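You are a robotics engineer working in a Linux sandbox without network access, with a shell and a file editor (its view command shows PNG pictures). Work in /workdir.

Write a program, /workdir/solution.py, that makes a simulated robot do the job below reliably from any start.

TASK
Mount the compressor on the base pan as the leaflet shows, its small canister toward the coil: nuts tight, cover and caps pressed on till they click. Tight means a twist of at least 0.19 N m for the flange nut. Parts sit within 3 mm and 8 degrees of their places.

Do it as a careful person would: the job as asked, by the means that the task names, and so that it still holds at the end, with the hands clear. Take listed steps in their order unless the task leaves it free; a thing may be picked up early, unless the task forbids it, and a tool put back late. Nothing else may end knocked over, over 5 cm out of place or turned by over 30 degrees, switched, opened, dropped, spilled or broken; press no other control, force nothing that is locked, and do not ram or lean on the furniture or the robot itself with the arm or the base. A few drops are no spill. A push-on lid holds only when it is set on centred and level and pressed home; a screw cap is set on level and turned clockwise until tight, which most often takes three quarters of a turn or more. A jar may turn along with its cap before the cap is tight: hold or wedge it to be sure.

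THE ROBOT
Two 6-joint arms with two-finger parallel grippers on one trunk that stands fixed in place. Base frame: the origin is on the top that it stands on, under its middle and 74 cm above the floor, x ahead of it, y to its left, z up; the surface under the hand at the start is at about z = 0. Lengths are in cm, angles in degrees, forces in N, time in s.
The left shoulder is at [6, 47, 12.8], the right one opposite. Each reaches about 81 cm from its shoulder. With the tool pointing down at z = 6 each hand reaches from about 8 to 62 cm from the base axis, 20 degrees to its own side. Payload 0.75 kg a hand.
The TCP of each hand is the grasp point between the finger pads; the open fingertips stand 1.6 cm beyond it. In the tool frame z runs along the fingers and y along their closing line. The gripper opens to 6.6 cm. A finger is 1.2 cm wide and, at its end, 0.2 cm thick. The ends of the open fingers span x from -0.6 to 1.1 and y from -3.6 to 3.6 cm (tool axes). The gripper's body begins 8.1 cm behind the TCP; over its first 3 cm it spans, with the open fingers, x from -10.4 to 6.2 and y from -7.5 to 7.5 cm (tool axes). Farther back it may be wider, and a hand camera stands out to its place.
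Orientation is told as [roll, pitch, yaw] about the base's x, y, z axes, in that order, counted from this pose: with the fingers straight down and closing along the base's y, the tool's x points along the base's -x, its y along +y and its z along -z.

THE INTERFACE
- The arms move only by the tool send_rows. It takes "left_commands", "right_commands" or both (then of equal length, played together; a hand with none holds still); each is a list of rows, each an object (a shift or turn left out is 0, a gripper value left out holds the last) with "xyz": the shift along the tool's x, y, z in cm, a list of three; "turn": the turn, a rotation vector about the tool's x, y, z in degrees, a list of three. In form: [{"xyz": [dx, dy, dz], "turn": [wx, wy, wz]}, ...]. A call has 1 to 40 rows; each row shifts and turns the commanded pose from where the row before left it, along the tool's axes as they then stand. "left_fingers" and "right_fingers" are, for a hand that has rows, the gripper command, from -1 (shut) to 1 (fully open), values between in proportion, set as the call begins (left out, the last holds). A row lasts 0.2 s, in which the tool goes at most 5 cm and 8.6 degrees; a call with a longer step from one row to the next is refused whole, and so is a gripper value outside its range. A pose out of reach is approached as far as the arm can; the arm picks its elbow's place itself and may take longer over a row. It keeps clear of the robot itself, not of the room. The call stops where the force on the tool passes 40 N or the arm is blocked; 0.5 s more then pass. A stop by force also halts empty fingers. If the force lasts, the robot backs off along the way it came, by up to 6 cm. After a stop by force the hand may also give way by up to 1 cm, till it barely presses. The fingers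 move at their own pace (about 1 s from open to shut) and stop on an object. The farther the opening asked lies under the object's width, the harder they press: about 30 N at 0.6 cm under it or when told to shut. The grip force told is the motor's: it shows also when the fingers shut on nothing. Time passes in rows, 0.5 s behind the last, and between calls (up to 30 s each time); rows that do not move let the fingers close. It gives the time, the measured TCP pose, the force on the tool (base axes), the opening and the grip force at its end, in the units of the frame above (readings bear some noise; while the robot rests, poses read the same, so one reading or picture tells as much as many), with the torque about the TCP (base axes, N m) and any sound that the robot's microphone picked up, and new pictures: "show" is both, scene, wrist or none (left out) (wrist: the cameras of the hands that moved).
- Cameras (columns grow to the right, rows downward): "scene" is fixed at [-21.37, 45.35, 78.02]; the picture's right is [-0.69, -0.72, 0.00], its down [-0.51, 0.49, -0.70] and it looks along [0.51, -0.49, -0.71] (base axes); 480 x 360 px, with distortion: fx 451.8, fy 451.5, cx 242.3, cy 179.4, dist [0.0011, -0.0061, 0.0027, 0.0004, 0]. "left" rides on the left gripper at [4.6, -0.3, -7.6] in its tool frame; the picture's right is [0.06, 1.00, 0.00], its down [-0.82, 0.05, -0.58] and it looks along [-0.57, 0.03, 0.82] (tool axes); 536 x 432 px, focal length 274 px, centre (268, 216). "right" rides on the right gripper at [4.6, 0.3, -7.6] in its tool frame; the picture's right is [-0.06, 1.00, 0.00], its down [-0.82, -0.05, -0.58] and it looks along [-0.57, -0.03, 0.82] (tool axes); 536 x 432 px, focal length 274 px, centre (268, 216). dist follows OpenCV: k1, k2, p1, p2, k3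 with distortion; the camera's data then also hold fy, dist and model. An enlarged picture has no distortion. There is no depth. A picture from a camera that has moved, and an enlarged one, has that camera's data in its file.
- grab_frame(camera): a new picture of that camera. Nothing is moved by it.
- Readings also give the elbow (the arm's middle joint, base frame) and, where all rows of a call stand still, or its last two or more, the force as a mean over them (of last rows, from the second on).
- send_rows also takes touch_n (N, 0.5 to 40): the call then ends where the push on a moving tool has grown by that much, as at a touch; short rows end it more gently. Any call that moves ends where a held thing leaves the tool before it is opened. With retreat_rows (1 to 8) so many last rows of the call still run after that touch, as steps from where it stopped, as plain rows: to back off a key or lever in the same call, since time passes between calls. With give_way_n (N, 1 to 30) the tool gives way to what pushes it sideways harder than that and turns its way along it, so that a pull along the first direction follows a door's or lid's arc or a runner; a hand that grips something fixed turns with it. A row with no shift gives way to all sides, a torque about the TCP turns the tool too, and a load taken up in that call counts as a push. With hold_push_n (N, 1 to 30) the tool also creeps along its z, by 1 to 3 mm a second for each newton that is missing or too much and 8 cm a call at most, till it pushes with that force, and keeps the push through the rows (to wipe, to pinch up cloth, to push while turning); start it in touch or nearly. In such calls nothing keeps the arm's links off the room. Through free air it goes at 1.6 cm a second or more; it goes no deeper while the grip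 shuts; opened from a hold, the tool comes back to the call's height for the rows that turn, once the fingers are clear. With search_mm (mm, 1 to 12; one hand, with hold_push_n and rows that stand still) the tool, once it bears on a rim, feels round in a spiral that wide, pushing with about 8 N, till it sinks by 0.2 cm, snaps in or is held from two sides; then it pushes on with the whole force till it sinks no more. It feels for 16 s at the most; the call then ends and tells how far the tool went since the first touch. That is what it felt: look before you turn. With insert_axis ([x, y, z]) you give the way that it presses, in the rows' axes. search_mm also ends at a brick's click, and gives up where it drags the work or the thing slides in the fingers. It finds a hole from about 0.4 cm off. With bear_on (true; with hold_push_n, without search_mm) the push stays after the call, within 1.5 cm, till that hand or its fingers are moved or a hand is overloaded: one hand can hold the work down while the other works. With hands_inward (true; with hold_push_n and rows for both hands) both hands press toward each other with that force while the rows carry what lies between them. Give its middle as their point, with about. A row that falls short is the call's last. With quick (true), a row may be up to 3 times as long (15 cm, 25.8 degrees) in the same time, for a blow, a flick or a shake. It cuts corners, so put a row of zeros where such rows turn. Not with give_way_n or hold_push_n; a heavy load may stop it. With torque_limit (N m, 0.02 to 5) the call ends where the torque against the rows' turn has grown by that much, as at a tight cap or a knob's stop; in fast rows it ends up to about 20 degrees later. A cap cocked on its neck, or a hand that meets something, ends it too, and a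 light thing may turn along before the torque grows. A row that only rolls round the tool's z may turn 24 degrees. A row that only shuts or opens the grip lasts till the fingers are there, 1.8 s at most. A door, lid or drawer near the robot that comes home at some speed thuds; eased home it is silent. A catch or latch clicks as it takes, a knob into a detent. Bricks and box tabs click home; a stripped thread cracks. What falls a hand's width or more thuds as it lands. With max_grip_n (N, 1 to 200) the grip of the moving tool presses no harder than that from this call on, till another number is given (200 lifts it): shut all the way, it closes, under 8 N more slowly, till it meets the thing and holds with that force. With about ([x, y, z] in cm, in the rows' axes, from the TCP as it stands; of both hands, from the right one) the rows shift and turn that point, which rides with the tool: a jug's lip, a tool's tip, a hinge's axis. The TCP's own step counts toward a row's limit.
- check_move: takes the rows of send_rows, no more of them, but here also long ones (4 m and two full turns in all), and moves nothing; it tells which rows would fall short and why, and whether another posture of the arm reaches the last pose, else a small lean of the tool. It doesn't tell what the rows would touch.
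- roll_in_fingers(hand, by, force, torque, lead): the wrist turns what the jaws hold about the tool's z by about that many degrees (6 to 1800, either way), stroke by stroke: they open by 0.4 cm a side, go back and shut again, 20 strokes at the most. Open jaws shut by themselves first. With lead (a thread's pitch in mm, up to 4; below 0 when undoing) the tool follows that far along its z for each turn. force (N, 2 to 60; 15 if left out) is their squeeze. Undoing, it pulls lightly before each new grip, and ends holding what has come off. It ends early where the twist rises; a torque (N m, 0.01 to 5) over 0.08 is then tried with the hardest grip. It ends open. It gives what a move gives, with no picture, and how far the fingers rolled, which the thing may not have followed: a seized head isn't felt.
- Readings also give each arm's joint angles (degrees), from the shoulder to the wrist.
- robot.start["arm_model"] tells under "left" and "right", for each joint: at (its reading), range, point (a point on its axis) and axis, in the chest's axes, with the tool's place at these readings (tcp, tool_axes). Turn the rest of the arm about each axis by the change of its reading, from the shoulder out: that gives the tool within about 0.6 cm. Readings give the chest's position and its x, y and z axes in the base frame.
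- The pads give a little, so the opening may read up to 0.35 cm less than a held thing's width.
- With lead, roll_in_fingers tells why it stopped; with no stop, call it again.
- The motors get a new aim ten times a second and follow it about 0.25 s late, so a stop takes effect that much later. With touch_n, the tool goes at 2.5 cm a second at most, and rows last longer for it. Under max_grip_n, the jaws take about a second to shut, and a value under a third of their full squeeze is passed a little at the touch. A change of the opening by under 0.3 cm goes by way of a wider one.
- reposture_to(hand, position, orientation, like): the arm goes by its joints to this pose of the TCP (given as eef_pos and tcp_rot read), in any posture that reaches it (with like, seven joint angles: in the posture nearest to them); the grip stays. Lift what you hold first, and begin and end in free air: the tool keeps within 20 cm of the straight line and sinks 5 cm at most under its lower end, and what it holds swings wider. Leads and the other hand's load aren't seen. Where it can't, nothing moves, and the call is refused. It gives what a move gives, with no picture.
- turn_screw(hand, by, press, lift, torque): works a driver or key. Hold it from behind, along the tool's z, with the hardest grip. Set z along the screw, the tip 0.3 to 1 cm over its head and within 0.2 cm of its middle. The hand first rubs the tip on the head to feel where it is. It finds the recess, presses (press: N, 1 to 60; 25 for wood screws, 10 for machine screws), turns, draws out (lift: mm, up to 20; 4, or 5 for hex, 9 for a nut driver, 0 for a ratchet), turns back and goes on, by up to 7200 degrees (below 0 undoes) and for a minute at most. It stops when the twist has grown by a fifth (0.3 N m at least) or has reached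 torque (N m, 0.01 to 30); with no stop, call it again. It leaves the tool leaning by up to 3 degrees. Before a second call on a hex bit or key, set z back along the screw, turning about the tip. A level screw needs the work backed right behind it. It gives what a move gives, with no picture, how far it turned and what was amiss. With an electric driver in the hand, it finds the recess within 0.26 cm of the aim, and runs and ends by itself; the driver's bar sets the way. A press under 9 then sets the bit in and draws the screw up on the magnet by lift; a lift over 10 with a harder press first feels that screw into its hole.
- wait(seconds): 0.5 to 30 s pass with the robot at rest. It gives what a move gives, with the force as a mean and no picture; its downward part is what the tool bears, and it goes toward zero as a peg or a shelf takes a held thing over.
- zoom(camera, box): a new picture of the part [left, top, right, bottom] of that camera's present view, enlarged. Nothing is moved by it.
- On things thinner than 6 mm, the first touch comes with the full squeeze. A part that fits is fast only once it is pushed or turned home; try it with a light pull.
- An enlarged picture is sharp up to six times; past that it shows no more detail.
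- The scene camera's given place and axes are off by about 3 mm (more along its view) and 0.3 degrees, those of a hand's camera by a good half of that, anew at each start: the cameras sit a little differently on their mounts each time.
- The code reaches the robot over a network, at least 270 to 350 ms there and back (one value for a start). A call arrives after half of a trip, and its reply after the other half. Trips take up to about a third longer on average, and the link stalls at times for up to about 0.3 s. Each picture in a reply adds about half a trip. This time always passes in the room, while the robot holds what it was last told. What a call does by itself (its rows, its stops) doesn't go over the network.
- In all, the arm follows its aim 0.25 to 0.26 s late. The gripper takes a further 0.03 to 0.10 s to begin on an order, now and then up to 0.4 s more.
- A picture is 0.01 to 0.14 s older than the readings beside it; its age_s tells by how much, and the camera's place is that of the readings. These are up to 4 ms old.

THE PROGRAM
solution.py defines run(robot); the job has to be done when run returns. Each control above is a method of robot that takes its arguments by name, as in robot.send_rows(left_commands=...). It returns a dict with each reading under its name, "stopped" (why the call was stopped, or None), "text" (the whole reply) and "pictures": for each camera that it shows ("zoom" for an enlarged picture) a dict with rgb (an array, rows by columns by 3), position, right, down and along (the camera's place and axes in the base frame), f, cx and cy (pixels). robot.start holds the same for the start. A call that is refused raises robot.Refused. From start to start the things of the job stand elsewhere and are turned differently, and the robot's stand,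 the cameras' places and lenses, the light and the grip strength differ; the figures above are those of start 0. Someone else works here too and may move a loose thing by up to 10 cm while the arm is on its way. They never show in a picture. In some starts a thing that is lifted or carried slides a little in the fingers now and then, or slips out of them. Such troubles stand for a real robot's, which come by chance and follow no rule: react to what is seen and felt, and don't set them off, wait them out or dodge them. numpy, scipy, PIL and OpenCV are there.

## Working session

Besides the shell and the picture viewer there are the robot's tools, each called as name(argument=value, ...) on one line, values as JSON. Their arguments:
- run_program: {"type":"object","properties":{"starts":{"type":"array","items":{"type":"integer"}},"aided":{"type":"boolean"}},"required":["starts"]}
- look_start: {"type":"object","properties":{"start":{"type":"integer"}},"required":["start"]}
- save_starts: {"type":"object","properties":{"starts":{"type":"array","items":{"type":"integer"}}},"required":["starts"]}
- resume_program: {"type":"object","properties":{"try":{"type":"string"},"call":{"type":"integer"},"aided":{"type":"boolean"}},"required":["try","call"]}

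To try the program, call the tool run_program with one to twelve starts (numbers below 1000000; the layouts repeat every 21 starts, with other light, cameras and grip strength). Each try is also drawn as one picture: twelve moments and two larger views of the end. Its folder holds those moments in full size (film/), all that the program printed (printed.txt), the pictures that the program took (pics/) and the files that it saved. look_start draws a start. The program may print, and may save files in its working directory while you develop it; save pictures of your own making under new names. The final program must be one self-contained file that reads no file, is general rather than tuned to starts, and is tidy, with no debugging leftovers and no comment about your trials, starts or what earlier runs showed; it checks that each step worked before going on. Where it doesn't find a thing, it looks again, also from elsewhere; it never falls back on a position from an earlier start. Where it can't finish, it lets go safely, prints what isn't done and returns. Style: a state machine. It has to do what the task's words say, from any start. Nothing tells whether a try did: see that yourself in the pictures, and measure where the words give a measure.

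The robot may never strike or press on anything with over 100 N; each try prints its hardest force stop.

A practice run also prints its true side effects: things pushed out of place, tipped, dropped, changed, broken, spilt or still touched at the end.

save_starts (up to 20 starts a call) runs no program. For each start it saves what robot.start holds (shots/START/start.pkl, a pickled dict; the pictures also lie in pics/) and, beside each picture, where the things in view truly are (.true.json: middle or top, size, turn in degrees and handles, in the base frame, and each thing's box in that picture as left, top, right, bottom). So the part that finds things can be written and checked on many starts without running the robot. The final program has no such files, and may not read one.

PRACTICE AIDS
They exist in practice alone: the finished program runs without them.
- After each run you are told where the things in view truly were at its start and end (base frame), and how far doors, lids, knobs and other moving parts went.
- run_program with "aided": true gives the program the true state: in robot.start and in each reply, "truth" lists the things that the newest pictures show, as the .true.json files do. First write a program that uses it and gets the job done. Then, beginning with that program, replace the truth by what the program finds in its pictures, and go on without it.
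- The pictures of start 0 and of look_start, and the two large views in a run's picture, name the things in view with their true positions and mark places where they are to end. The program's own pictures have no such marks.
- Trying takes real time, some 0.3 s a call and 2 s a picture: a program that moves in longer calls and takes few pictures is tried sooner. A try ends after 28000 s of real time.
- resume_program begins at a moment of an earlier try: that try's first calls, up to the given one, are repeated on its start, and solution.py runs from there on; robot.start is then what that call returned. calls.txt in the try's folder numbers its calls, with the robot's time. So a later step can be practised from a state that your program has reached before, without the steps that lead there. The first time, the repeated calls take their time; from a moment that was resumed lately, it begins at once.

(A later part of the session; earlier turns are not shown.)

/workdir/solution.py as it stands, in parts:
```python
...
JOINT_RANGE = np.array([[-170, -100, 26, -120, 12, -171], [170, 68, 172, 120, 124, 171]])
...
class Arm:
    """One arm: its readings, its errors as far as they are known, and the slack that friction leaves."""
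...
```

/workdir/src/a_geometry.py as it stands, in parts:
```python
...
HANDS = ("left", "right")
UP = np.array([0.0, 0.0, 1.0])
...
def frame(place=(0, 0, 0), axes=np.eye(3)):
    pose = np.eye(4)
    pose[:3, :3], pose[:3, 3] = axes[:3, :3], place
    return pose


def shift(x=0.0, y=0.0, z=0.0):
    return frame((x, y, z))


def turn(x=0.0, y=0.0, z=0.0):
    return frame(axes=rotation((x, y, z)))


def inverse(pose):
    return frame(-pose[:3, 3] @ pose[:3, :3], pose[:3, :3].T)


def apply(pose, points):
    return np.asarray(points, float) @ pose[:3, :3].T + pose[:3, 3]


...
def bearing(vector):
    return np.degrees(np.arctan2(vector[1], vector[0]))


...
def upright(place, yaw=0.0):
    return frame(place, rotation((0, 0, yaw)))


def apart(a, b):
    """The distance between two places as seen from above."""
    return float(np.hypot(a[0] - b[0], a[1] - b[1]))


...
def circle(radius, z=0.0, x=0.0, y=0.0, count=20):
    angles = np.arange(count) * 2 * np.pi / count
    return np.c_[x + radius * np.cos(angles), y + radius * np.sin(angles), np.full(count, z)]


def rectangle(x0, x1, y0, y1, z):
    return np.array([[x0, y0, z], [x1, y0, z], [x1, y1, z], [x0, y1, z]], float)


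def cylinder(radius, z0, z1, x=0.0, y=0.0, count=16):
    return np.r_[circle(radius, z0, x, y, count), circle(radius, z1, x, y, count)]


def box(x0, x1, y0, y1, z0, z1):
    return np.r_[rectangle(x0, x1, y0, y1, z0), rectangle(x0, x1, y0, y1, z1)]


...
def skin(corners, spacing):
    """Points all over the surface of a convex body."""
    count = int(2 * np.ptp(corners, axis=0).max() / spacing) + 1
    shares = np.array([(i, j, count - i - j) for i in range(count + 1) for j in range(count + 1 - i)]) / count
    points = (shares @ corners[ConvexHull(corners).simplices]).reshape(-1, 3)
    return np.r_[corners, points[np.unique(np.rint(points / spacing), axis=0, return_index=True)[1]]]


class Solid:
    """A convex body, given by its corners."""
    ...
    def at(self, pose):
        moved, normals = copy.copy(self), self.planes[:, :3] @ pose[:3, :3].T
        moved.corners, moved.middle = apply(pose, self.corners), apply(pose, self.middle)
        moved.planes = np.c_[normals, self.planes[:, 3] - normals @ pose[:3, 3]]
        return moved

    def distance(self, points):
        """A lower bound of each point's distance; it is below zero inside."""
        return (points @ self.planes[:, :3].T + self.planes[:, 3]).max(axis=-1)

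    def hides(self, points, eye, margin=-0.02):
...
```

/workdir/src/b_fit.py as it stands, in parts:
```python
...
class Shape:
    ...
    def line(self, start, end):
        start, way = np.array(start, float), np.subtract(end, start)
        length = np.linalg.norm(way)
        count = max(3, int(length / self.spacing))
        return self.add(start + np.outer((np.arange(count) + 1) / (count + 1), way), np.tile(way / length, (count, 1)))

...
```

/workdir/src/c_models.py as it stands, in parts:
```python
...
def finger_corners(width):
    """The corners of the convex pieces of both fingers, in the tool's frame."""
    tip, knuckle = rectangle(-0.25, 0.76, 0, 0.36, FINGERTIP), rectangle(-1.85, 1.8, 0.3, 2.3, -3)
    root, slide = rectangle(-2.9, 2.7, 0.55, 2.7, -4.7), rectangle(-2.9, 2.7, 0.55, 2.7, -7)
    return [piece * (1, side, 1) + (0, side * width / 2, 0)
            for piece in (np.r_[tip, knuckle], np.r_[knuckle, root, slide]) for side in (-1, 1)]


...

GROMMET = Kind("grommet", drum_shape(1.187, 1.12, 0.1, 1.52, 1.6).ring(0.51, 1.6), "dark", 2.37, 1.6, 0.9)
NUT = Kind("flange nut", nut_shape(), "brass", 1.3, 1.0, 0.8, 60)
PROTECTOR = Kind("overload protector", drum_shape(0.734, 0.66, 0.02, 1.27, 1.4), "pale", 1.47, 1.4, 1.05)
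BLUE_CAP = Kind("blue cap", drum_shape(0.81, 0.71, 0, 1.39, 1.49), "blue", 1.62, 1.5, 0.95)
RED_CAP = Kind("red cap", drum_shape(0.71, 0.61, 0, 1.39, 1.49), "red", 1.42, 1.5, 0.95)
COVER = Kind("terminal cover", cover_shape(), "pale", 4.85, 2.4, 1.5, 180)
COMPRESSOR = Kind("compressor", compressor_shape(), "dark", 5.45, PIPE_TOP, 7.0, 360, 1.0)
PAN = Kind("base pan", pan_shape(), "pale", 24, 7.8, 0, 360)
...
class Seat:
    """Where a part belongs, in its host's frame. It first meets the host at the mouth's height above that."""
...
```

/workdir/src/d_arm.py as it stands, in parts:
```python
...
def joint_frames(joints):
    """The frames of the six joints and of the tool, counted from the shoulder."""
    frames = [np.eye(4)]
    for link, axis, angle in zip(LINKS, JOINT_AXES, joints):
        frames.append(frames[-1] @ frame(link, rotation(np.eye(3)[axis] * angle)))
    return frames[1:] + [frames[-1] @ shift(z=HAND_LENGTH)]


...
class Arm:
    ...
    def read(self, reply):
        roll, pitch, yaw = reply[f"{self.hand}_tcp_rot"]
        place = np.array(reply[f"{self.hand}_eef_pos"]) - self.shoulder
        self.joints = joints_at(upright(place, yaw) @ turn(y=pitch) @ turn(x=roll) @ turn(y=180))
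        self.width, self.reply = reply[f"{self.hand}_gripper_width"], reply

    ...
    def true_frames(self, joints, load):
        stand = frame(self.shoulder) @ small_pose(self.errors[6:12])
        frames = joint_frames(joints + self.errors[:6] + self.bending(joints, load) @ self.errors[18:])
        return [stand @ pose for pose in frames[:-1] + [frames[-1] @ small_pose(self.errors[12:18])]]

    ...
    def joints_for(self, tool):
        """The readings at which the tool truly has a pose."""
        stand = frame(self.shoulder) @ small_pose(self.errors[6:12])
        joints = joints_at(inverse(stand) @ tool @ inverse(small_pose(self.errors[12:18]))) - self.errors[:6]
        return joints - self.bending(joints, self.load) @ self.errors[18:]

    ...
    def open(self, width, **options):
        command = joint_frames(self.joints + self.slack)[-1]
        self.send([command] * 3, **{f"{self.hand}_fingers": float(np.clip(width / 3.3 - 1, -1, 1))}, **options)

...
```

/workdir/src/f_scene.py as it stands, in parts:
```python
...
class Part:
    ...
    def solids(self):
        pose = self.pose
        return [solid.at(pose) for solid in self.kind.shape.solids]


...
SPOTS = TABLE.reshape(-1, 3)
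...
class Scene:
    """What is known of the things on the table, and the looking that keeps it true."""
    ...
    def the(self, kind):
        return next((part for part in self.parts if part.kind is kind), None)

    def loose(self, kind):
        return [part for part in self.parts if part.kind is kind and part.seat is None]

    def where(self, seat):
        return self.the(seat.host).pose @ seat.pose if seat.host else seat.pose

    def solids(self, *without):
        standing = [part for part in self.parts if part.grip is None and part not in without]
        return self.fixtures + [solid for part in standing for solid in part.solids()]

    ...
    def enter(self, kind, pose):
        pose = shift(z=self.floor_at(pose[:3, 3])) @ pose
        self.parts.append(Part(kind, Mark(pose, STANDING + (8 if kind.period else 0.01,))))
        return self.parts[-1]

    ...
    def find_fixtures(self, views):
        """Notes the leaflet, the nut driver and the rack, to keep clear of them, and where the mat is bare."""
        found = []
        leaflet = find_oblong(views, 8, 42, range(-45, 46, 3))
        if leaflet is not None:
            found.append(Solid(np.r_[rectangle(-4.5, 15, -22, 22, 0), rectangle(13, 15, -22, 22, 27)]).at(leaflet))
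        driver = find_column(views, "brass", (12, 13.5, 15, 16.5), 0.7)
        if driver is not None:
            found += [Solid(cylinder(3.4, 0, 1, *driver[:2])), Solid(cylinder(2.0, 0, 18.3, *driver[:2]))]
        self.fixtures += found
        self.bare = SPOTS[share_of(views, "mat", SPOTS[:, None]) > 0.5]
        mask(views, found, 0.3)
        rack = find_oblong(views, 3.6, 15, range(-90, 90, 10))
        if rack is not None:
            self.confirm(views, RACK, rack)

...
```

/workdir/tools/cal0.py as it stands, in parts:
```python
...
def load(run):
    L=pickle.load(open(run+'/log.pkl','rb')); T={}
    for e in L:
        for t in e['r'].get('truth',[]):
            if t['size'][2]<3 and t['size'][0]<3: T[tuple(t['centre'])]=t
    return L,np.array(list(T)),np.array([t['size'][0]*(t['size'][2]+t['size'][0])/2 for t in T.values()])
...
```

View /workdir/tmp/m.png

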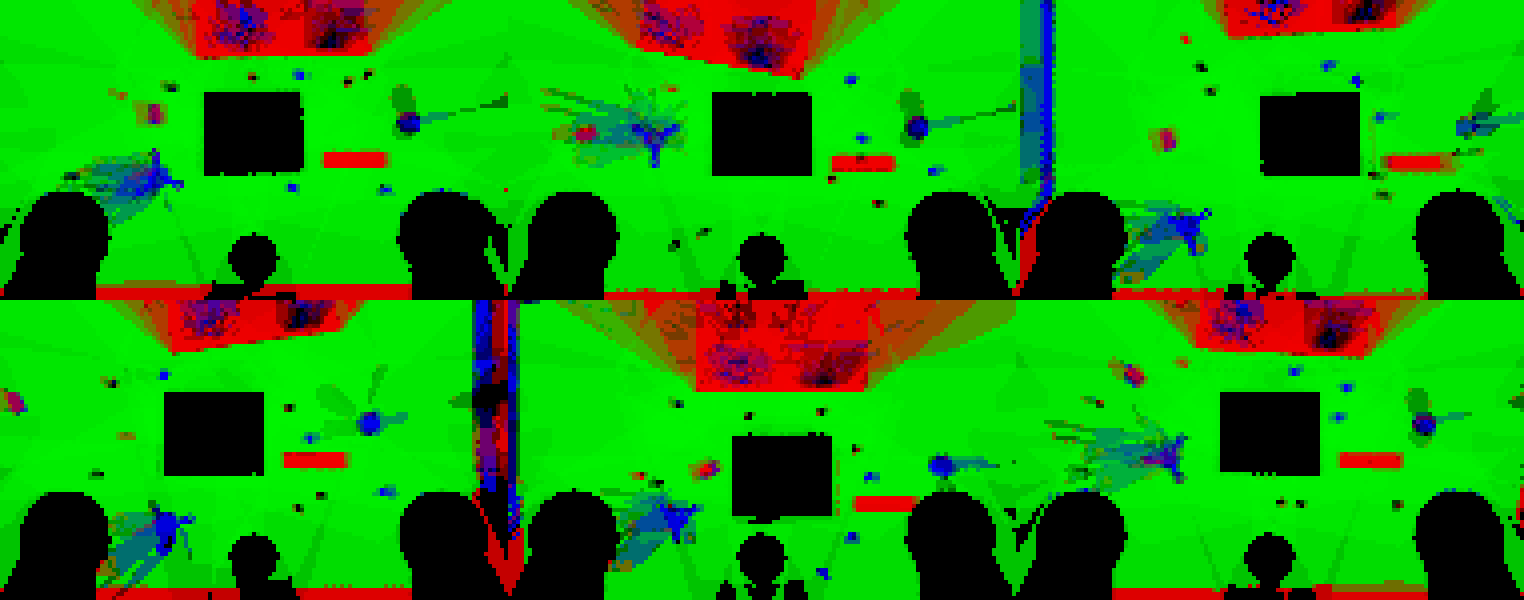

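```bash
cd /workdir && sed -i 's/find_oblong(views, 8, 42, range(-45, 46, 3))/find_oblong(views, 3, 42, range(-44, 45, 2))/; s/rectangle(-4.5, 15, -22, 22, 0), rectangle(13, 15, -22, 22, 27)/rectangle(-2, 18, -22, 22, 0), rectangle(15.5, 18, -22, 22, 27)/' src/f_scene.py && python3 tmp/t.py | sed 's/\[.base[^]]*\]//' 
cat > src/g_plan.py <<'E'
# ---------------------------------------------------------------- planning

LEANS = (-20, -10, 0, 10, 20, 28)
STROKE = 60
HOVER = 6.0
HAND_PIECES = (box(-1.9, 1.9, -7.5, 7.5, -9.4, -8.1), box(-3.4, 2.8, -7.5, 7.5, -12, -9.4), box(4.2, 6.4, -1.5, 1.5, -12, -6.7),
               box(-10.7, -3.4, -2.6, 2.6, -13.2, -9.3), cylinder(4.5, -22, -12))
HAND_SKIN = np.concatenate([skin(piece, 1.5) for piece in HAND_PIECES])
FINGER_SKIN = np.concatenate([skin(piece, spacing) for piece, spacing in zip(finger_corners(0.02), (0.55, 0.55, 1.2, 1.2))])


def grip_of(kind, yaw, lean):
    """A part's pose in the frame of a tool that is turned about it and leans about the closing line."""
    return inverse(turn(z=yaw) @ shift(z=kind.hold) @ turn(y=180 + lean) @ frame(-PINCH))


def opening_for(kind):
    return min(6.6, kind.width + 1.4)


def grip_yaws(kind):
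    if kind is COMPRESSOR:
        return [half + yaw for half in (0, 180) for yaw in (0, -15, 15, -30, 30)]
    return np.arange(0, 360, kind.period or 20)


def seat_yaws(seat):
    """The turns with which a part may go onto a seat."""
    return np.arange(0, 360, seat.kind.period if seat.kind.period > 90 else 15)


def outlook(arm, x, y, yaw, lean):
    """The joint angles for a high pose on an arm's own side, from which its camera looks along a yaw."""
    side = np.sign(arm.shoulder[1])
    place = np.array([x, y * side, 30])
    outward = turn(z=bearing(place - arm.shoulder))
    tool = frame(place) @ outward @ turn(y=-lean) @ inverse(outward) @ turn(z=yaw * side) @ turn(y=180)
    return np.clip(arm.joints_for(tool), *JOINT_RANGE)


def home_of(arm):
    return outlook(arm, 28, 46, 0, 0)


@dataclass
class Plan:
    """Which arm takes a part, by which grip, and to which seat."""
    cost: float = np.inf
    part: Part = None
    arm: Arm = None
    grip: np.ndarray = None
    seat: Seat = None


def cheapest(plans):
    return min(plans, key=lambda plan: plan.cost, default=Plan())


class Room:
    """The free room among some solids, for a hand that is open to a width and may hold a part."""

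    def __init__(self, solids, width, held=None):
        self.solids = solids
        self.middles, self.radii = np.array([s.middle for s in solids]), np.array([s.radius for s in solids])
        self.points = np.r_[HAND_SKIN, FINGER_SKIN + np.sign(FINGER_SKIN) * (0, width / 2, 0)]
        for solid in held.kind.shape.solids if held else ():
            self.points = np.r_[self.points, apply(held.grip, skin(solid.corners, 1.0))]
        self.needs = np.r_[0.05 + 0.04 * np.linalg.norm(self.points - PINCH, axis=1), np.full(16, 4.0)]

    def gaps(self, arm, joints):
        """The arm's distances from the table and from each solid near it, less what it needs for its errors."""
        frames = arm.true_frames(joints, arm.load)
        shoulder, elbow, wrist = (pose[:3, 3] for pose in frames[1:4])
        points = np.r_[apply(frames[-1], self.points), np.linspace((shoulder + 2 * elbow) / 3, elbow, 4), np.linspace(elbow, wrist, 12)]
        near = (points ** 2).sum(axis=1) - 2 * self.middles @ points.T < ((self.radii + 4) ** 2 - (self.middles ** 2).sum(axis=1))[:, None]
        gaps = [(solid.distance(points[some]) - self.needs[some]).min() for solid, some in zip(self.solids, near) if some.any()]
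        return np.array(gaps + [(points[:, 2] - self.needs).min() + 0.2])

    def cost(self, arm, tools):
        """How awkward the worst of some tool poses is, by the joints' limits and by what stands near."""
        postures = np.array([arm.joints_for(tool) for tool in tools])
        spare = np.minimum(postures - JOINT_RANGE[0], JOINT_RANGE[1] - postures).min(axis=0)
        if spare.min() < 0 or np.ptp(postures, axis=0).max() > 150:
            return np.inf
        worst = 0
        for joints in postures:
            gaps = self.gaps(arm, joints)
            if gaps.min() < 0:
                return np.inf
            worst = max(worst, 2 * np.exp(-gaps / 0.35).sum())
        return worst + np.sum((1, 1, 3, 1, 1, 1) * np.maximum(0, 1 - spare / (10, 10, 25, 10, 10, 10)) ** 2)

    def is_free(self, arm, path, margin):
        """Whether a path keeps a margin, or else at its ends at least the room that it has there."""
        places = np.array([joint_frames(joints)[-1][:3, 3] for joints in path])
        ends = [self.gaps(arm, path[end]).min() - 0.25 + 0.1 * np.linalg.norm(places - places[end], axis=1) for end in (0, -1)]
        return all(self.gaps(arm, joints).min() > min(margin, *need) for joints, *need in zip(path, *ends))

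    def route(self, arm, goal, lowest):
        """Joint angles that lead up, across at the lowest free level and down to a goal."""
        def ladder(joints, level):
            tool = arm.true_frames(joints, arm.load)[-1]
            rise = max(0, level - tool[2, 3])
            lifts = np.linspace(0, rise, 1 + int(np.ceil(rise / 1.5)))[1:]
            return [joints] + [np.clip(arm.joints_for(shift(z=lift) @ tool), *JOINT_RANGE) for lift in lifts]

        def across(start, end):
            return list(np.linspace(start, end, 2 + int(np.abs((end - start) / (2, 2, 3, 5, 5, 7)).max())))

        for margin, detour, level in itertools.product((1.5, 0.6), (False, True), np.arange(lowest, 33, 2.5)):
            up, down = ladder(arm.joints, level), ladder(goal, level)[::-1]
            stops = [up[-1], *[home_of(arm)] * detour, down[0]]
            path = up + [joints for leg in zip(stops, stops[1:]) for joints in across(*leg)] + down
            if self.is_free(arm, path, margin):
                return path[1:]
        return None


class Planner:
    """Chooses how to move one part."""

    def __init__(self, scene, arms, part):
        self.scene, self.arms, self.part, self.kind = scene, arms, part, part.kind
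        self.room = Room(scene.solids(part), opening_for(part.kind))
        self.known = {}

    def placing(self, arm, grip, seat):
        """The cost of the best turn with which a gripped part can go onto a seat, and that turn."""
        moves = [np.eye(4), shift(z=seat.mouth + 1.5)]
        if seat.kind is NUT and seat.host:
            moves += [turn(z=side * (STROKE / 2 + 4)) for side in (-1, 1)]
        pose, tool = self.scene.where(seat), inverse(grip)
        return min((self.room.cost(arm, [pose @ turn(z=yaw) @ move @ tool for move in moves]), yaw) for yaw in seat_yaws(seat))

    def direct(self, pose, seat):
        """The best plan to bring the part from a pose to a seat in one grip."""
        plans = []
        for arm, lean, yaw in itertools.product(self.arms, LEANS, grip_yaws(self.kind)):
            key = arm, seat, lean, yaw if self.kind is COMPRESSOR else 0
            if self.known.get(key) == np.inf or apart(arm.shoulder, pose[:3, 3]) > 72:
                continue
            grip = grip_of(self.kind, yaw, lean)
            tool = pose @ inverse(grip)
            cost = self.room.cost(arm, [tool, shift(z=3) @ tool]) + (lean - 5) ** 2 / 800
            if cost < np.inf:
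                if key not in self.known:
                    self.known[key] = self.placing(arm, grip_of(self.kind, key[3], lean), seat)[0]
                cost += self.known[key] + np.abs(arm.joints_for(tool) - arm.joints).sum() / 1500
                plans.append(Plan(cost, self.part, arm, grip, seat))
        return cheapest(plans)

    def free_spots(self):
        """Some bare spots that both arms reach, the best first."""
        spots = self.scene.bare
        reach = np.max([np.linalg.norm((spots - arm.shoulder)[:, :2], axis=1) for arm in self.arms], axis=0)
        room = np.min([solid.distance(spots + height * UP) for solid in self.room.solids for height in (0.2, 3)], axis=0)
        room -= np.linalg.norm(self.kind.shape.points[:, :2], axis=1).max()
        costs = np.where(room > 0.7, np.maximum(reach, 50) / 4 + 4 * np.exp(-room / 1.5), np.inf)
        found = []
        while len(found) < 3 and costs.min() < np.inf:
            found.append(spots[costs.argmin()])
            costs[np.linalg.norm(spots - found[-1], axis=1) < 5] = np.inf
        return found

    def plan(self, seat):
        """The best plan for a seat; it leads to a spot between the arms if that makes the way much easier."""
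        best = self.direct(self.part.pose, seat)
        yaws = range(0, int(self.kind.period), 30) if self.kind.period > 90 else (0,)
        for spot, yaw in itertools.product(self.free_spots(), yaws) if best.cost > 3 else ():
            onward = self.direct(upright(spot, yaw), seat)
            if onward.cost + 1.5 < best.cost:
                relay = self.direct(self.part.pose, Seat(self.kind, None, upright(spot, yaw)))
                relay.cost += onward.cost + 1.5
                best = cheapest([best, relay])
        return best

    def viewpoint(self, arm, seat, tool):
        """A pose beside a tool pose from which the camera sees the seat past the held part."""
        landmark, host = seat.landmark, self.scene.the(seat.host).pose
        screens = [solid.at(self.part.grip) for solid in self.kind.shape.solids] + [Solid(c) for c in finger_corners(arm.width)]
        options = []
        for way in np.r_[circle(1.5, count=8), circle(2.5, count=8), circle(3.5, count=8)]:
            pose = frame(way) @ tool
            points = apply(inverse(pose) @ host, landmark.points)
            rays = apply(inverse(arm.mount), points)
            seen = (np.abs(rays[:, :2] / rays[:, 2:]) < (0.9, 0.72)).all(axis=1)
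            seen &= ~np.any([screen.hides(points, arm.mount[:3, 3], 0.35) for screen in screens], axis=0)
            options.append((self.room.cost(arm, [pose]) - 6 * seen.mean() + 0.3 * np.linalg.norm(way), pose))
        return min(options, key=lambda option: option[0])[1]


E
cat > tmp/tplan.py <<'E'
exec(open('/workdir/tools/dev.py').read())
import json,time
K={'rubber grommet':GROMMET,'flange nut':NUT,'overload protector':PROTECTOR,'terminal cover':COVER,'blue pipe cap':BLUE_CAP,'red pipe cap':RED_CAP,'compressor':COMPRESSOR}
class R: pass
def world(s):
    T={}
    for f in glob.glob(f'shots/{s}/pics/*.true.json'):
        for t in json.load(open(f))['things']: T[(t['name'],tuple(t['centre']))]=t
    r=R(); r.start=pickle.load(open(f'shots/{s}/start.pkl','rb')); A=[Arm(r,h) for h in HANDS]; S=Scene(r,A)
    for a in A: a.joints=home_of(a)
    pan=np.array([21 if s==14 else 26 if s in(4,7,15) else 31,-10 if s in(6,11,18) else -5 if s in(2,4,7,10,12,14,15) else 10 if s==9 else 0,0])
    S.enter(PAN,frame(pan)); S.enter(RACK,frame(pan+(-7,-25,0))); d=pan+(2,-39,0); S.fixtures+=[Solid(cylinder(3.4,0,1,*d[:2])),Solid(cylinder(2,0,18.3,*d[:2]))]
    for (n,c),t in T.items():
        if n=='leaflet': S.fixtures.append(Solid(np.r_[rectangle(-2,18,-22,22,0),rectangle(15.5,18,-22,22,27)]).at(upright((*c[:2],0),t['yaw']+90)@shift(-8)))
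        if n in K: S.enter(K[n],upright((*c[:2],0),t['yaw']+90))
    S.bare=SPOTS[SPOTS[:,0]>-6]
    return S,A
if __name__=='__main__':
  for s in map(int,sys.argv[1:]):
    S,A=world(s); out=[]; t0=time.time()
    for seat in SEATS:
        for k in range(3):
            if not S.loose(seat.kind): 
                p=S.enter(seat.kind,np.eye(4)); p.mark.pose=S.where(seat); p.seat=seat; out.append('?'); break
            pl=cheapest([Planner(S,A,p).plan(seat) for p in S.loose(seat.kind)])
            if pl.cost==np.inf: out.append(seat.kind.name[:4]+' FAIL'); p=S.loose(seat.kind)[0]; p.mark.pose=S.where(seat); p.seat=seat; break
            c,yaw=Planner(S,A,pl.part).placing(pl.arm,pl.grip,pl.seat); tool=S.where(pl.seat)@turn(z=yaw)@inverse(pl.grip)
            out.append(f"{seat.kind.name[:4]}{'' if pl.seat.host else '>'+str(pl.seat.pose[:2,3])} {pl.arm.hand[0]} l{np.degrees(np.arcsin(pl.grip[0,2])):.0f} v{bearing(-tool[:3,0]):.0f} {pl.cost:.1f}/{c:.1f}")
            pl.part.mark.pose=S.where(pl.seat)
            if pl.seat.host: pl.part.seat=seat; break
    print(s,round(time.time()-t0),' | '.join(out),flush=True)
E
export OMP_NUM_THREADS=1; (python3 tmp/tplan.py 0 1 2 3 4 5 6 7 8 9 > tmp/p1.txt 2>&1 &  python3 tmp/tplan.py 10 11 12 13 14 15 16 17 18 19 > tmp/p2.txt 2>&1; wait); cat tmp/p1.txt tmp/p2.txt
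```

```text
3 8 13  [array([60., -7.,  0.]), array([ 33.5, -38.5,   0. ])] [ 24.276 -24.688   0.114] [((33.0, -39.0, 9.3), -90.0), ((59.2, -7.1, 13.3), -89.0)]
5 7 13  [array([57.9,  9.6,  0. ]), array([ 32.7, -38.7,   0. ])] [ 23.831 -24.588   0.009] [((33.0, -39.0, 9.3), -90.0), ((58.2, 8.8, 13.3), -101.0)]
6 7 13  [array([ 66., -10.,   0.]), array([ 33. , -49.5,   0. ])] [ 23.834 -35.617  -0.034] [((33.0, -49.0, 9.3), -90.0), ((66.1, -10.1, 13.3), -88.0)]
9 7 13  [array([62.9,  1.1,  0. ]), array([ 33.5, -28.5,   0. ])] [ 24.172 -14.823  -0.024] [((33.0, -29.0, 9.3), -90.0), ((63.1, 0.7, 13.3), -82.0)]
14 7 13  [array([51., -5.,  0.]), array([ 23.3, -44.3,   0. ])] [ 13.851 -30.247  -0.012] [((23.1, -44.0, 9.3), -79.0), ((51.3, -4.9, 13.3), -90.0)]
17 7 13  [array([60., -5.,  0.]), array([ 33.3, -38.7,   0. ])] [ 24.526 -24.791  -0.029] [((33.0, -39.0, 9.3), -90.0), ((60.2, -3.4, 13.3), -93.0)]
0 5 grom l l-0 v0 1.8/1.1 | grom r l10 v-5 2.2/1.6 | grom r l10 v180 2.3/1.3 | comp l l10 v150 0.1/0.0 | flan FAIL | flan r l-20 v-0 5.9/3.8 | ? | over l l10 v135 2.1/1.5 | term l l-0 v180 0.8/0.4 | blue l l10 v165 0.9/0.3 | red  l l10 v175 1.3/0.6
1 7 grom r l10 v-155 2.1/1.3 | grom r l-0 v-0 1.9/1.2 | grom r l20 v180 2.8/1.6 | comp l l-0 v-30 0.1/0.0 | flan FAIL | flan r l28 v180 5.5/3.7 | flan FAIL | over l l10 v135 2.0/1.5 | term l l-0 v180 0.6/0.4 | blue l l10 v165 0.9/0.3 | red  l l10 v180 1.4/0.7
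2 9 grom r l-0 v5 1.7/1.1 | grom r l-0 v5 1.8/1.4 | grom r l28 v150 4.0/1.8 | comp l l10 v150 0.1/0.0 | flan FAIL | flan r l28 v180 5.5/3.7 | flan FAIL | over l l10 v130 2.0/1.3 | term l l20 v180 1.3/0.8 | blue l l20 v150 1.7/0.8 | red  l l20 v150 2.0/1.1
3 5 grom r l10 v-150 2.2/1.3 | grom r l-0 v-5 1.9/1.4 | ? | comp l l10 v150 0.1/0.0 | flan FAIL | flan r l20 v180 5.5/4.2 | flan FAIL | over l l10 v140 2.0/1.7 | term l l-0 v180 0.7/0.4 | blue l l10 v165 1.0/0.3 | red  l l10 v180 1.3/0.7
4 6 grom l l-0 v-0 1.7/1.1 | grom r l-0 v5 1.9/1.4 | grom r l20 v160 2.8/1.6 | comp l l10 v150 0.1/0.0 | flan FAIL | flan r l-20 v0 5.6/3.8 | flan FAIL | over l l10 v135 2.0/1.5 | term l l10 v180 1.0/0.8 | blue l l20 v160 1.4/0.5 | red  r l10 v170 1.3/0.7
5 5 grom r l10 v-160 2.1/1.3 | grom r l-0 v5 1.8/1.4 | grom r l-0 v5 1.9/1.1 | comp l l-0 v-30 0.1/0.0 | flan FAIL | flan r l28 v180 5.5/3.7 | flan FAIL | over l l10 v140 2.0/1.7 | term l l-0 v180 0.6/0.4 | blue l l10 v165 1.0/0.3 | red  l l10 v180 1.3/0.7
6 8 grom r l-0 v0 1.7/1.1 | grom r l-0 v-5 1.9/1.4 | grom r l-0 v5 2.0/1.1 | comp l l28 v150 0.9/0.0 | flan FAIL | flan r l20 v180 5.5/4.2 | flan FAIL | over l l20 v130 2.7/1.5 | term>[13. -2.] l l-0 v30 2.5/0.1 | term r l-0 v180 0.7/0.4 | blue>[13.  3.] l l-0 v45 3.1/0.4 | blue r l-0 v-0 0.7/0.1 | red  l l28 v140 3.5/1.8
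7 7 grom r l-0 v5 1.7/1.1 | grom r l-0 v5 1.9/1.4 | grom r l20 v160 2.9/1.6 | comp l l10 v150 0.1/0.0 | flan FAIL | flan r l-20 v-0 5.7/3.8 | flan FAIL | over l l10 v130 2.0/1.3 | term l l20 v180 1.0/0.5 | blue l l20 v165 1.4/0.4 | red  l l20 v170 1.9/0.8
8 6 grom l l-0 v5 1.7/1.1 | grom r l-0 v5 1.9/1.4 | grom r l-0 v-5 1.7/1.1 | comp l l10 v30 0.1/0.0 | flan FAIL | flan r l20 v180 5.5/4.2 | flan FAIL | over l l10 v130 2.2/1.4 | term l l-0 v180 0.7/0.4 | blue l l10 v160 0.9/0.3 | red  l l10 v170 1.2/0.7
9 7 grom l l-0 v5 1.8/1.1 | grom r l10 v-160 3.8/3.2 | ? | comp l l10 v30 0.2/0.0 | flan FAIL | flan l l-20 v0 6.0/3.8 | flan FAIL | over l l10 v145 2.1/2.2 | term l l-0 v180 0.7/0.4 | blue l l10 v5 0.8/0.1 | red  l l-0 v175 1.1/0.6
10 7 grom r l-0 v0 1.7/1.1 | grom r l-0 v-5 1.8/1.4 | grom r l-0 v0 1.7/1.1 | comp l l10 v150 0.2/0.0 | flan FAIL | flan r l20 v180 5.4/4.2 | flan FAIL | over l l10 v135 2.0/1.5 | term l l20 v180 1.4/0.8 | blue l l20 v145 1.7/0.9 | red  l l20 v160 2.0/1.0
11 8 grom r l-0 v5 1.7/1.1 | grom r l-0 v-0 1.8/1.2 | grom r l-0 v-0 1.7/1.1 | comp l l28 v150 0.8/0.0 | flan FAIL | flan r l28 v180 5.5/3.7 | flan FAIL | over l l20 v130 2.6/1.5 | term>[13. -2.] l l-0 v30 2.5/0.1 | term r l-0 v180 0.7/0.4 | blue>[13.  3.] l l-0 v45 3.2/0.4 | blue r l-0 v-0 0.7/0.1 | red  r l28 v180 2.1/0.6
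12 5 grom r l-0 v-0 1.7/1.1 | grom r l-0 v-0 1.9/1.2 | grom l l20 v140 2.9/1.6 | comp l l10 v150 0.2/0.0 | flan FAIL | flan r l28 v180 5.5/3.7 | flan FAIL | over l l10 v135 2.0/1.5 | term l l20 v180 1.4/0.8 | ? | red  l l20 v155 2.1/1.0
13 5 grom r l10 v-155 2.1/1.3 | grom r l-0 v-0 1.8/1.2 | grom r l10 v-175 2.1/1.3 | comp l l10 v-150 0.1/0.0 | flan FAIL | flan r l20 v180 5.7/4.2 | ? | over l l10 v130 2.1/1.4 | term l l-0 v180 0.6/0.4 | blue l l10 v165 0.9/0.3 | red  l l10 v180 1.3/0.7
14 6 grom r l-0 v-5 1.7/1.1 | grom r l-0 v-5 1.9/1.4 | grom r l-0 v-0 1.7/1.1 | comp l l-0 v-30 0.2/0.0 | flan FAIL | flan FAIL | flan FAIL | over l l10 v130 1.7/1.3 | term l l10 v180 0.8/0.5 | blue l l10 v150 1.2/0.5 | red  l l10 v155 1.5/0.9
15 5 grom r l-0 v5 2.0/1.1 | grom r l-0 v-0 2.2/1.2 | ? | comp l l10 v180 0.2/0.0 | flan FAIL | flan r l-20 v-0 5.7/3.8 | flan FAIL | over r l10 v125 1.8/1.2 | term l l20 v180 1.1/0.5 | blue l l20 v160 1.4/0.5 | red  l l20 v170 1.9/0.8
16 8 grom r l10 v-150 2.1/1.3 | grom r l-0 v-0 1.8/1.2 | grom r l-0 v-5 1.7/1.1 | comp l l10 v30 0.1/0.0 | flan FAIL | flan r l28 v180 5.6/3.7 | flan FAIL | over l l10 v130 2.0/1.4 | term l l-0 v180 0.7/0.4 | blue l l10 v155 0.9/0.3 | red  l l-0 v175 3.6/1.3
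17 5 grom r l10 v-155 2.1/1.3 | grom r l-0 v5 1.8/1.4 | grom r l-0 v5 2.0/1.1 | comp l l-0 v-30 0.2/0.0 | flan FAIL | flan r l28 v180 5.5/3.7 | flan FAIL | over l l10 v140 2.0/1.7 | term l l-0 v180 0.6/0.4 | blue l l10 v160 1.0/0.3 | red  l l10 v180 1.2/0.7
18 10 grom r l-0 v-0 1.7/1.1 | grom r l-0 v5 1.9/1.4 | grom r l28 v155 5.3/1.8 | comp l l28 v150 0.8/0.0 | flan FAIL | flan r l20 v180 5.4/4.2 | flan FAIL | over l l20 v130 2.6/1.5 | term>[14. -3.] l l-0 v30 2.6/0.1 | term r l-0 v180 0.7/0.4 | blue r l-0 v-5 0.7/0.1 | red  l l28 v145 3.4/1.8
19 9 grom r l10 v-150 2.1/1.3 | grom r l-0 v-0 1.8/1.2 | grom r l28 v150 3.7/1.8 | comp l l-0 v-30 0.1/0.0 | flan FAIL | flan r l28 v180 5.7/3.7 | flan FAIL | over l l10 v140 2.0/1.7 | term l l-0 v180 0.7/0.4 | blue l l10 v155 1.0/0.3 | red  l l10 v170 1.2/0.7
```

```bash
cd /workdir && cat > tmp/tnut.py <<'E'
exec(open('/workdir/tmp/tplan.py').read().split("if __name__")[0])
S,A=world(0); S.parts=[p for p in S.parts if p.kind in(PAN,COMPRESSOR)]; c=S.the(COMPRESSOR); c.mark.pose=S.where(SEATS[3])
sol=[s for p in S.parts for s in p.solids() if s.corners[:,2].max()>4]
pieces=[skin(p,.5) for p in HAND_PIECES]+[np.concatenate([skin(p,.4) for p in finger_corners(2.2)])]; names='rRcbwf'
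for seat in SEATS[4:6]:
    print(seat.pose[:3,3]); print('    ',' '.join(f'{y:5d}' for y in range(-180,180,12)))
    for lean in (-45,-40,-35,-30,-25,-20,-15,-10,0,10,15,20,25,30,35,40):
        row=[]
        for yaw in range(-180,180,12):
            T=S.where(seat)@turn(z=yaw)@inverse(grip_of(NUT,0,lean))
            d=[min(min(s.distance(apply(T,p)).min() for s in sol),apply(T,p)[:,2].min()-1.4 if k<5 else 9) for k,p in enumerate(pieces)]
            row.append(f'{min(d):4.1f}{names[np.argmin(d)]}' if min(d)>0 else '    '+names[np.argmin(d)])
        print(f'{lean:4d}',' '.join(row))
E
python3 tmp/tnut.py
```

```text
[0.9   5.023 2.16 ]
      -180  -168  -156  -144  -132  -120  -108   -96   -84   -72   -60   -48   -36   -24   -12     0    12    24    36    48    60    72    84    96   108   120   132   144   156   168
 -45     f     f     f     f     f     f  0.4f  1.4r  1.8f  1.6f  1.4f  1.1f  0.5f     f     f     f     f     f     f     f     f     f     f     f     f     f     c     c     f     f
 -40     f     c     c     f     f     f  0.5f  1.6f  1.8f  1.6f  1.4f  0.9f  0.1f     f     f     f     f     f     f     f     f     f     f     f     f     f     c     c     f     c
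 -35     c     c     c     c     f     f  0.5f  1.6f  1.8f  1.6f  1.2f  0.4f     f     f     f     f     f     f     f     f     f     f     f     f     f     f     c     c     f     f
 -30     c     c     c     c     c  0.1f  0.7f  1.7f  1.8f  1.4f  0.6f     f     f     f     f     f     f     f     f     f     c     f     f     f     f     f     f     c     f     f
 -25     R     c     c     c  0.1f  0.4f  0.9f  1.4b  1.5b  0.8f  0.1f     f     f     f     f     f     f     f     f     f     f     f     f     f     f     f     f     f     f     f
 -20     f     R  0.1f  0.1f  0.4f  0.6f  0.9b  0.9b  0.9b  0.3f     f     f     f     f     f     f     f     f     f     f     f     f     f     f     f     f     f     f     f     f
 -15     f     r     R     f  0.0f  0.4b  0.4b  0.4b  0.4f     f     f     f     f     f     f     f     f     f     f     f     f     f     f     f     f     f     f     f     f     f
 -10     f     f     r     R     f     b     b     b     b     f     f     f     f     f     f     f     f     f     f     c     f     f     f     f     f     f     f     f     f     f
   0     f     f     f     f     f     f     f     f     f     f     f     f     f     f     f     f     f     f     R     f     c     c  0.1c     f     f     f     f     f     f     f
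  10     f     f     f     f     f     f     f     f     f     f     f     f     f     f     f     f     r     R     f  0.1c     c  0.0c  0.1c     c     f     f     f     f     f     f
  15     f     f     f     f     f     f     f     f     f     f     f     f     f     f     f     R     R  0.1f  0.1f  0.3f  0.5c  0.3c  0.5c  0.6c  0.4f     f     f     f     f     f
  20     f     f     f     f     f     f     f     f     f     f     f     f     f     f     f     R  0.1f  0.0f     f     f  0.3f  0.7c  0.7c  1.1c  0.9f  0.2f     f     f     f     f
  25     f     f     f     f     f     f     f     f     f     f     f     f     f     f     f     f     f     f     f     f  0.0f  0.7f  1.0c  1.1c  1.4c  0.7f  0.0f     f     f     f
  30     f     f     f     f     f     f     f     f     f     f     f     f     f     f     f     f     f     f     f     f     f  0.5f  1.6f  1.4c  1.4c  1.2f  0.4f     f     f     f
  35     f     f     f     f     f     f     f     f     f     f     f     b     f     f     f     f     f     f     f     f     f  0.4f  1.6f  1.8f  1.6f  1.4f  0.9f  0.1f     f     f
  40     f     f     f     f     f     f     f     f     f     f     f     b     f     f     f     f     f     f     f     f     f  0.5f  1.6f  1.8f  1.6f  1.4f  1.1f  0.5f     f     f
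[-7.8   0.    2.16]
      -180  -168  -156  -144  -132  -120  -108   -96   -84   -72   -60   -48   -36   -24   -12     0    12    24    36    48    60    72    84    96   108   120   132   144   156   168
 -45     c     f     f     f     f     f     f     f  0.5f  1.0f  1.5f  1.6f  1.8f  2.1f  2.3f  2.6f  2.3f  2.1f  1.8f  1.6f  1.5f  1.0f  0.5f     f     f     f     f     f     f     f
 -40     c     f     f     f     f     f     f     f  0.1f  0.8f  1.4f  1.6f  1.8f  2.1f  2.3f  2.6f  2.3f  2.1f  1.8f  1.6f  1.4f  0.8f  0.1f     f     f     f     f     f     f     f
 -35     c     f     f     f     f     f     f     f     f  0.4f  1.1f  1.6f  1.8f  2.1f  2.3f  2.6f  2.3f  2.1f  1.8f  1.6f  1.1f  0.4f     f     f     f     f     f     f     f     f
 -30     c     f     f     f     f     f     f     f     f     f  0.6f  1.4f  1.8f  2.1f  2.4f  2.6f  2.4f  2.1f  1.8f  1.4f  0.6f     f     f     f     f     f     f     f     f     f
 -25     c     f     f     f     f     f     f     f     f     f  0.1f  0.8f  1.6f  2.1f  2.3b  2.3b  2.3b  2.1f  1.6f  0.8f  0.1f     f     f     f     f     f     f     f     f     f
 -20     c     f     f     f     f     f     f     f     f     f     f  0.3f  1.0f  1.6f  1.7b  1.7b  1.6b  1.6f  1.0f  0.3f     f     f     f     f     f     f     f     f     f     f
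 -15     c     f     f     f     f     f     f     f     f     f     f     f  0.4f  1.0f  1.0b  1.0b  1.0b  1.0f  0.4f     f     f     f     f     f     f     f     f     f     f     f
 -10     c     c     f     f     f     f     f     f     f     f     f     f     f  0.4f  0.4b  0.4b  0.3b  0.4f     f     f     f     f     f     f     f     f     f     f     f     c
   0     c     c     c     f     f     f     f     f     f     f     f     f     f     f     f     b     b     f     f     f     f     f     f     f     f     f     f     f     c     c
  10  0.0c  0.0c  0.0c  0.1c     f     f     f     f     f     f     f     f     f     f     f     f     f     f     f     f     f     f     f     f     f     f     f  0.0c  0.0c  0.0c
  15  0.5c  0.5c  0.5c  0.5c  0.4f     f     f     f     f     f     f     f     f     f     f     f     f     f     f     f     f     f     f     f     f     f  0.4f  0.5c  0.5c  0.5c
  20  1.0c  0.8c  0.8c  0.8c  0.9f  0.2f     f     f     f     f     f     f     f     f     f     f     f     f     f     f     f     f     f     f     f  0.2f  0.9f  0.8c  0.8c  0.8c
  25  1.7c  1.6c  1.4c  1.4c  1.4f  0.7f  0.0f     f     f     f     f     f     f     f     f     f     f     f     f     f     f     f     f     f  0.0f  0.7f  1.4f  1.4c  1.4c  1.6c
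  30  2.0c  2.0c  1.9c  1.8c  1.6f  1.2f  0.4f     f     f     f     f     f     f     f     f     f     f     f     f     f     f     f     f     f  0.4f  1.2f  1.6f  1.8c  1.8c  2.0c
  35  2.5c  2.3f  2.0f  1.8f  1.6f  1.4f  0.8f  0.1f     f     f     f     f     f     f     f     b     f     f     f     f     f     f     f  0.1f  0.8f  1.4f  1.6f  1.8f  2.0f  2.3f
  40  2.6b  2.3f  2.0f  1.8f  1.6f  1.5f  1.1f  0.5f     f     f     f     f     f     f     f     b     f     f     f     f     f     f     f  0.5f  1.1f  1.5f  1.6f  1.8f  2.0f  2.3f
```

```bash
cd /workdir && cat > tools/ed.py <<'E'
def sub(f,a,b,n=1):
    import glob
    f=glob.glob(f'/workdir/src/{f}_*.py')[0] if len(f)==1 else f
    s=open(f).read(); assert a in s,(f,a); open(f,'w').write(s.replace(a,b) if n==0 else s.replace(a,b,n))
def cut(f,a,b,new):
    """replace from the start of a up to (not including) b"""
    import glob
    f=glob.glob(f'/workdir/src/{f}_*.py')[0] if len(f)==1 else f
    s=open(f).read(); i=s.index(a); j=s.index(b,i+1) if b else len(s); open(f,'w').write(s[:i]+new+s[j:])
E
python3 - <<'E'
exec(open('/workdir/tools/ed.py').read())
sub('g','LEANS = (-20, -10, 0, 10, 20, 28)\nSTROKE = 60','LEANS = (-30, -20, -10, 0, 10, 20, 29, 36)\nSTROKE = 40')
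sub('g','''    return inverse(turn(z=yaw) @ shift(z=kind.hold) @ turn(y=180 + lean) @ frame(-PINCH))''','''    tool = turn(z=yaw) @ turn(y=180 + lean) @ frame(-PINCH)
    return inverse(shift(z=kind.hold - apply(tool, finger_corners(0)[0])[:, 2].min()) @ tool)''')
sub('g','side * (STROKE / 2 + 4)','side * STROKE / 2')
sub('g','seat.kind.period > 90 else 15','seat.kind.period > 90 else 5 if seat.kind is NUT else 15')
sub('c','2.37, 1.6, 0.9)','2.37, 1.6, 0.5)'); sub('c','1.3, 1.0, 0.8, 60','1.3, 1.0, 0.32, 60'); sub('c','1.47, 1.4, 1.05','1.47, 1.4, 0.58')
sub('c','1.5, 0.95)','1.5, 0.5)',0); sub('c','2.4, 1.5, 180','2.4, 1.0, 180'); sub('c','PIPE_TOP, 7.0, 360','PIPE_TOP, 6.3, 360')
E
export OMP_NUM_THREADS=1; (python3 tmp/tplan.py 0 1 2 3 4 5 6 7 8 9 > tmp/p1.txt 2>&1 &  python3 tmp/tplan.py 10 11 12 13 14 15 16 17 18 19 > tmp/p2.txt 2>&1; wait); cat tmp/p1.txt tmp/p2.txt | python3 -c "
import sys
for l in sys.stdin: print(l[:6],'|'.join(x for x in l.strip().split('|') if 'flan' in x or 'FAIL' in x))"
```

```text
0 16 g  flan>[11. -3.] r l10 v-55 7.9/0.7 | flan l l29 v95 4.9/3.3 | flan r l-20 v-0 4.3/2.5 
1 16 g  flan l l29 v95 5.2/3.3 | flan r l29 v180 3.9/2.4 | flan r l29 v-95 4.8/3.3 
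2 25 g  flan>[13. -2.] r l10 v30 8.7/0.6 | flan l l-30 v-90 5.7/3.3 | flan r l29 v180 3.9/2.4 | flan r l29 v-95 4.8/3.3 
3 21 g  flan>[13.  3.] r l10 v30 7.8/0.6 | flan l l29 v95 4.9/3.3 | flan r l29 v180 3.8/2.4 | flan FAIL 
4 15 g  flan r l20 v90 7.7/6.6 | flan r l-20 v0 4.1/2.5 | flan r l29 v-95 5.6/3.6 
5 19 g  flan l l29 v95 7.1/3.3 | flan r l29 v180 3.9/2.4 | flan r l29 v-95 5.8/3.3 
6 13 g  flan r l20 v90 5.7/4.6 | flan r l29 v180 4.0/2.4 | flan r l29 v-95 5.0/3.3 
7 17 g  flan r l20 v90 7.6/6.6 | flan r l-20 v-0 4.1/2.5 | flan r l29 v-95 5.1/3.6 
8 17 g  flan l l29 v95 5.0/3.3 | flan r l29 v180 3.9/2.4 | flan r l29 v-95 4.9/3.3 
9 11 g  flan l l29 v95 4.9/3.3 | flan l l29 v180 4.3/2.4 | flan r l-30 v90 5.7/3.3 
10 18   flan l l-30 v-90 5.8/3.3 | flan r l29 v180 3.8/2.4 | flan r l29 v-95 4.8/3.3 
11 13   flan r l20 v90 5.6/4.6 | flan r l29 v180 3.9/2.4 | flan r l29 v-95 5.6/3.3 
12 15   flan l l29 v90 5.7/4.2 | flan r l29 v180 3.9/2.4 | flan r l29 v-95 4.8/3.3 
13 16   flan>[13.  3.] r l-0 v50 7.8/0.6 | flan l l29 v95 4.9/3.3 | flan r l29 v180 4.1/2.4 
14 13   flan r l20 v90 5.8/4.7 | flan r l-20 v20 6.1/4.5 | flan r l-20 v100 7.2/4.8 
15 12   flan l l-30 v-90 6.1/3.3 | flan r l-20 v-0 4.1/2.5 | flan r l29 v-95 5.2/3.6 
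16 30   flan>[13.  3.] r l10 v30 7.8/0.6 | flan l l29 v95 4.9/3.3 | flan r l29 v180 4.0/2.4 | flan r l29 v-95 6.5/3.3 
17 15   flan l l29 v95 5.0/3.3 | flan r l29 v180 3.8/2.4 | flan r l29 v-95 4.9/3.3 
18 18   flan r l20 v90 5.6/4.6 | flan r l29 v180 3.9/2.4 | flan r l29 v-95 4.9/3.3 
19 18   flan l l-30 v-90 5.8/3.3 | flan r l29 v180 3.8/2.4 | flan r l-20 v100 6.6/4.8 
```

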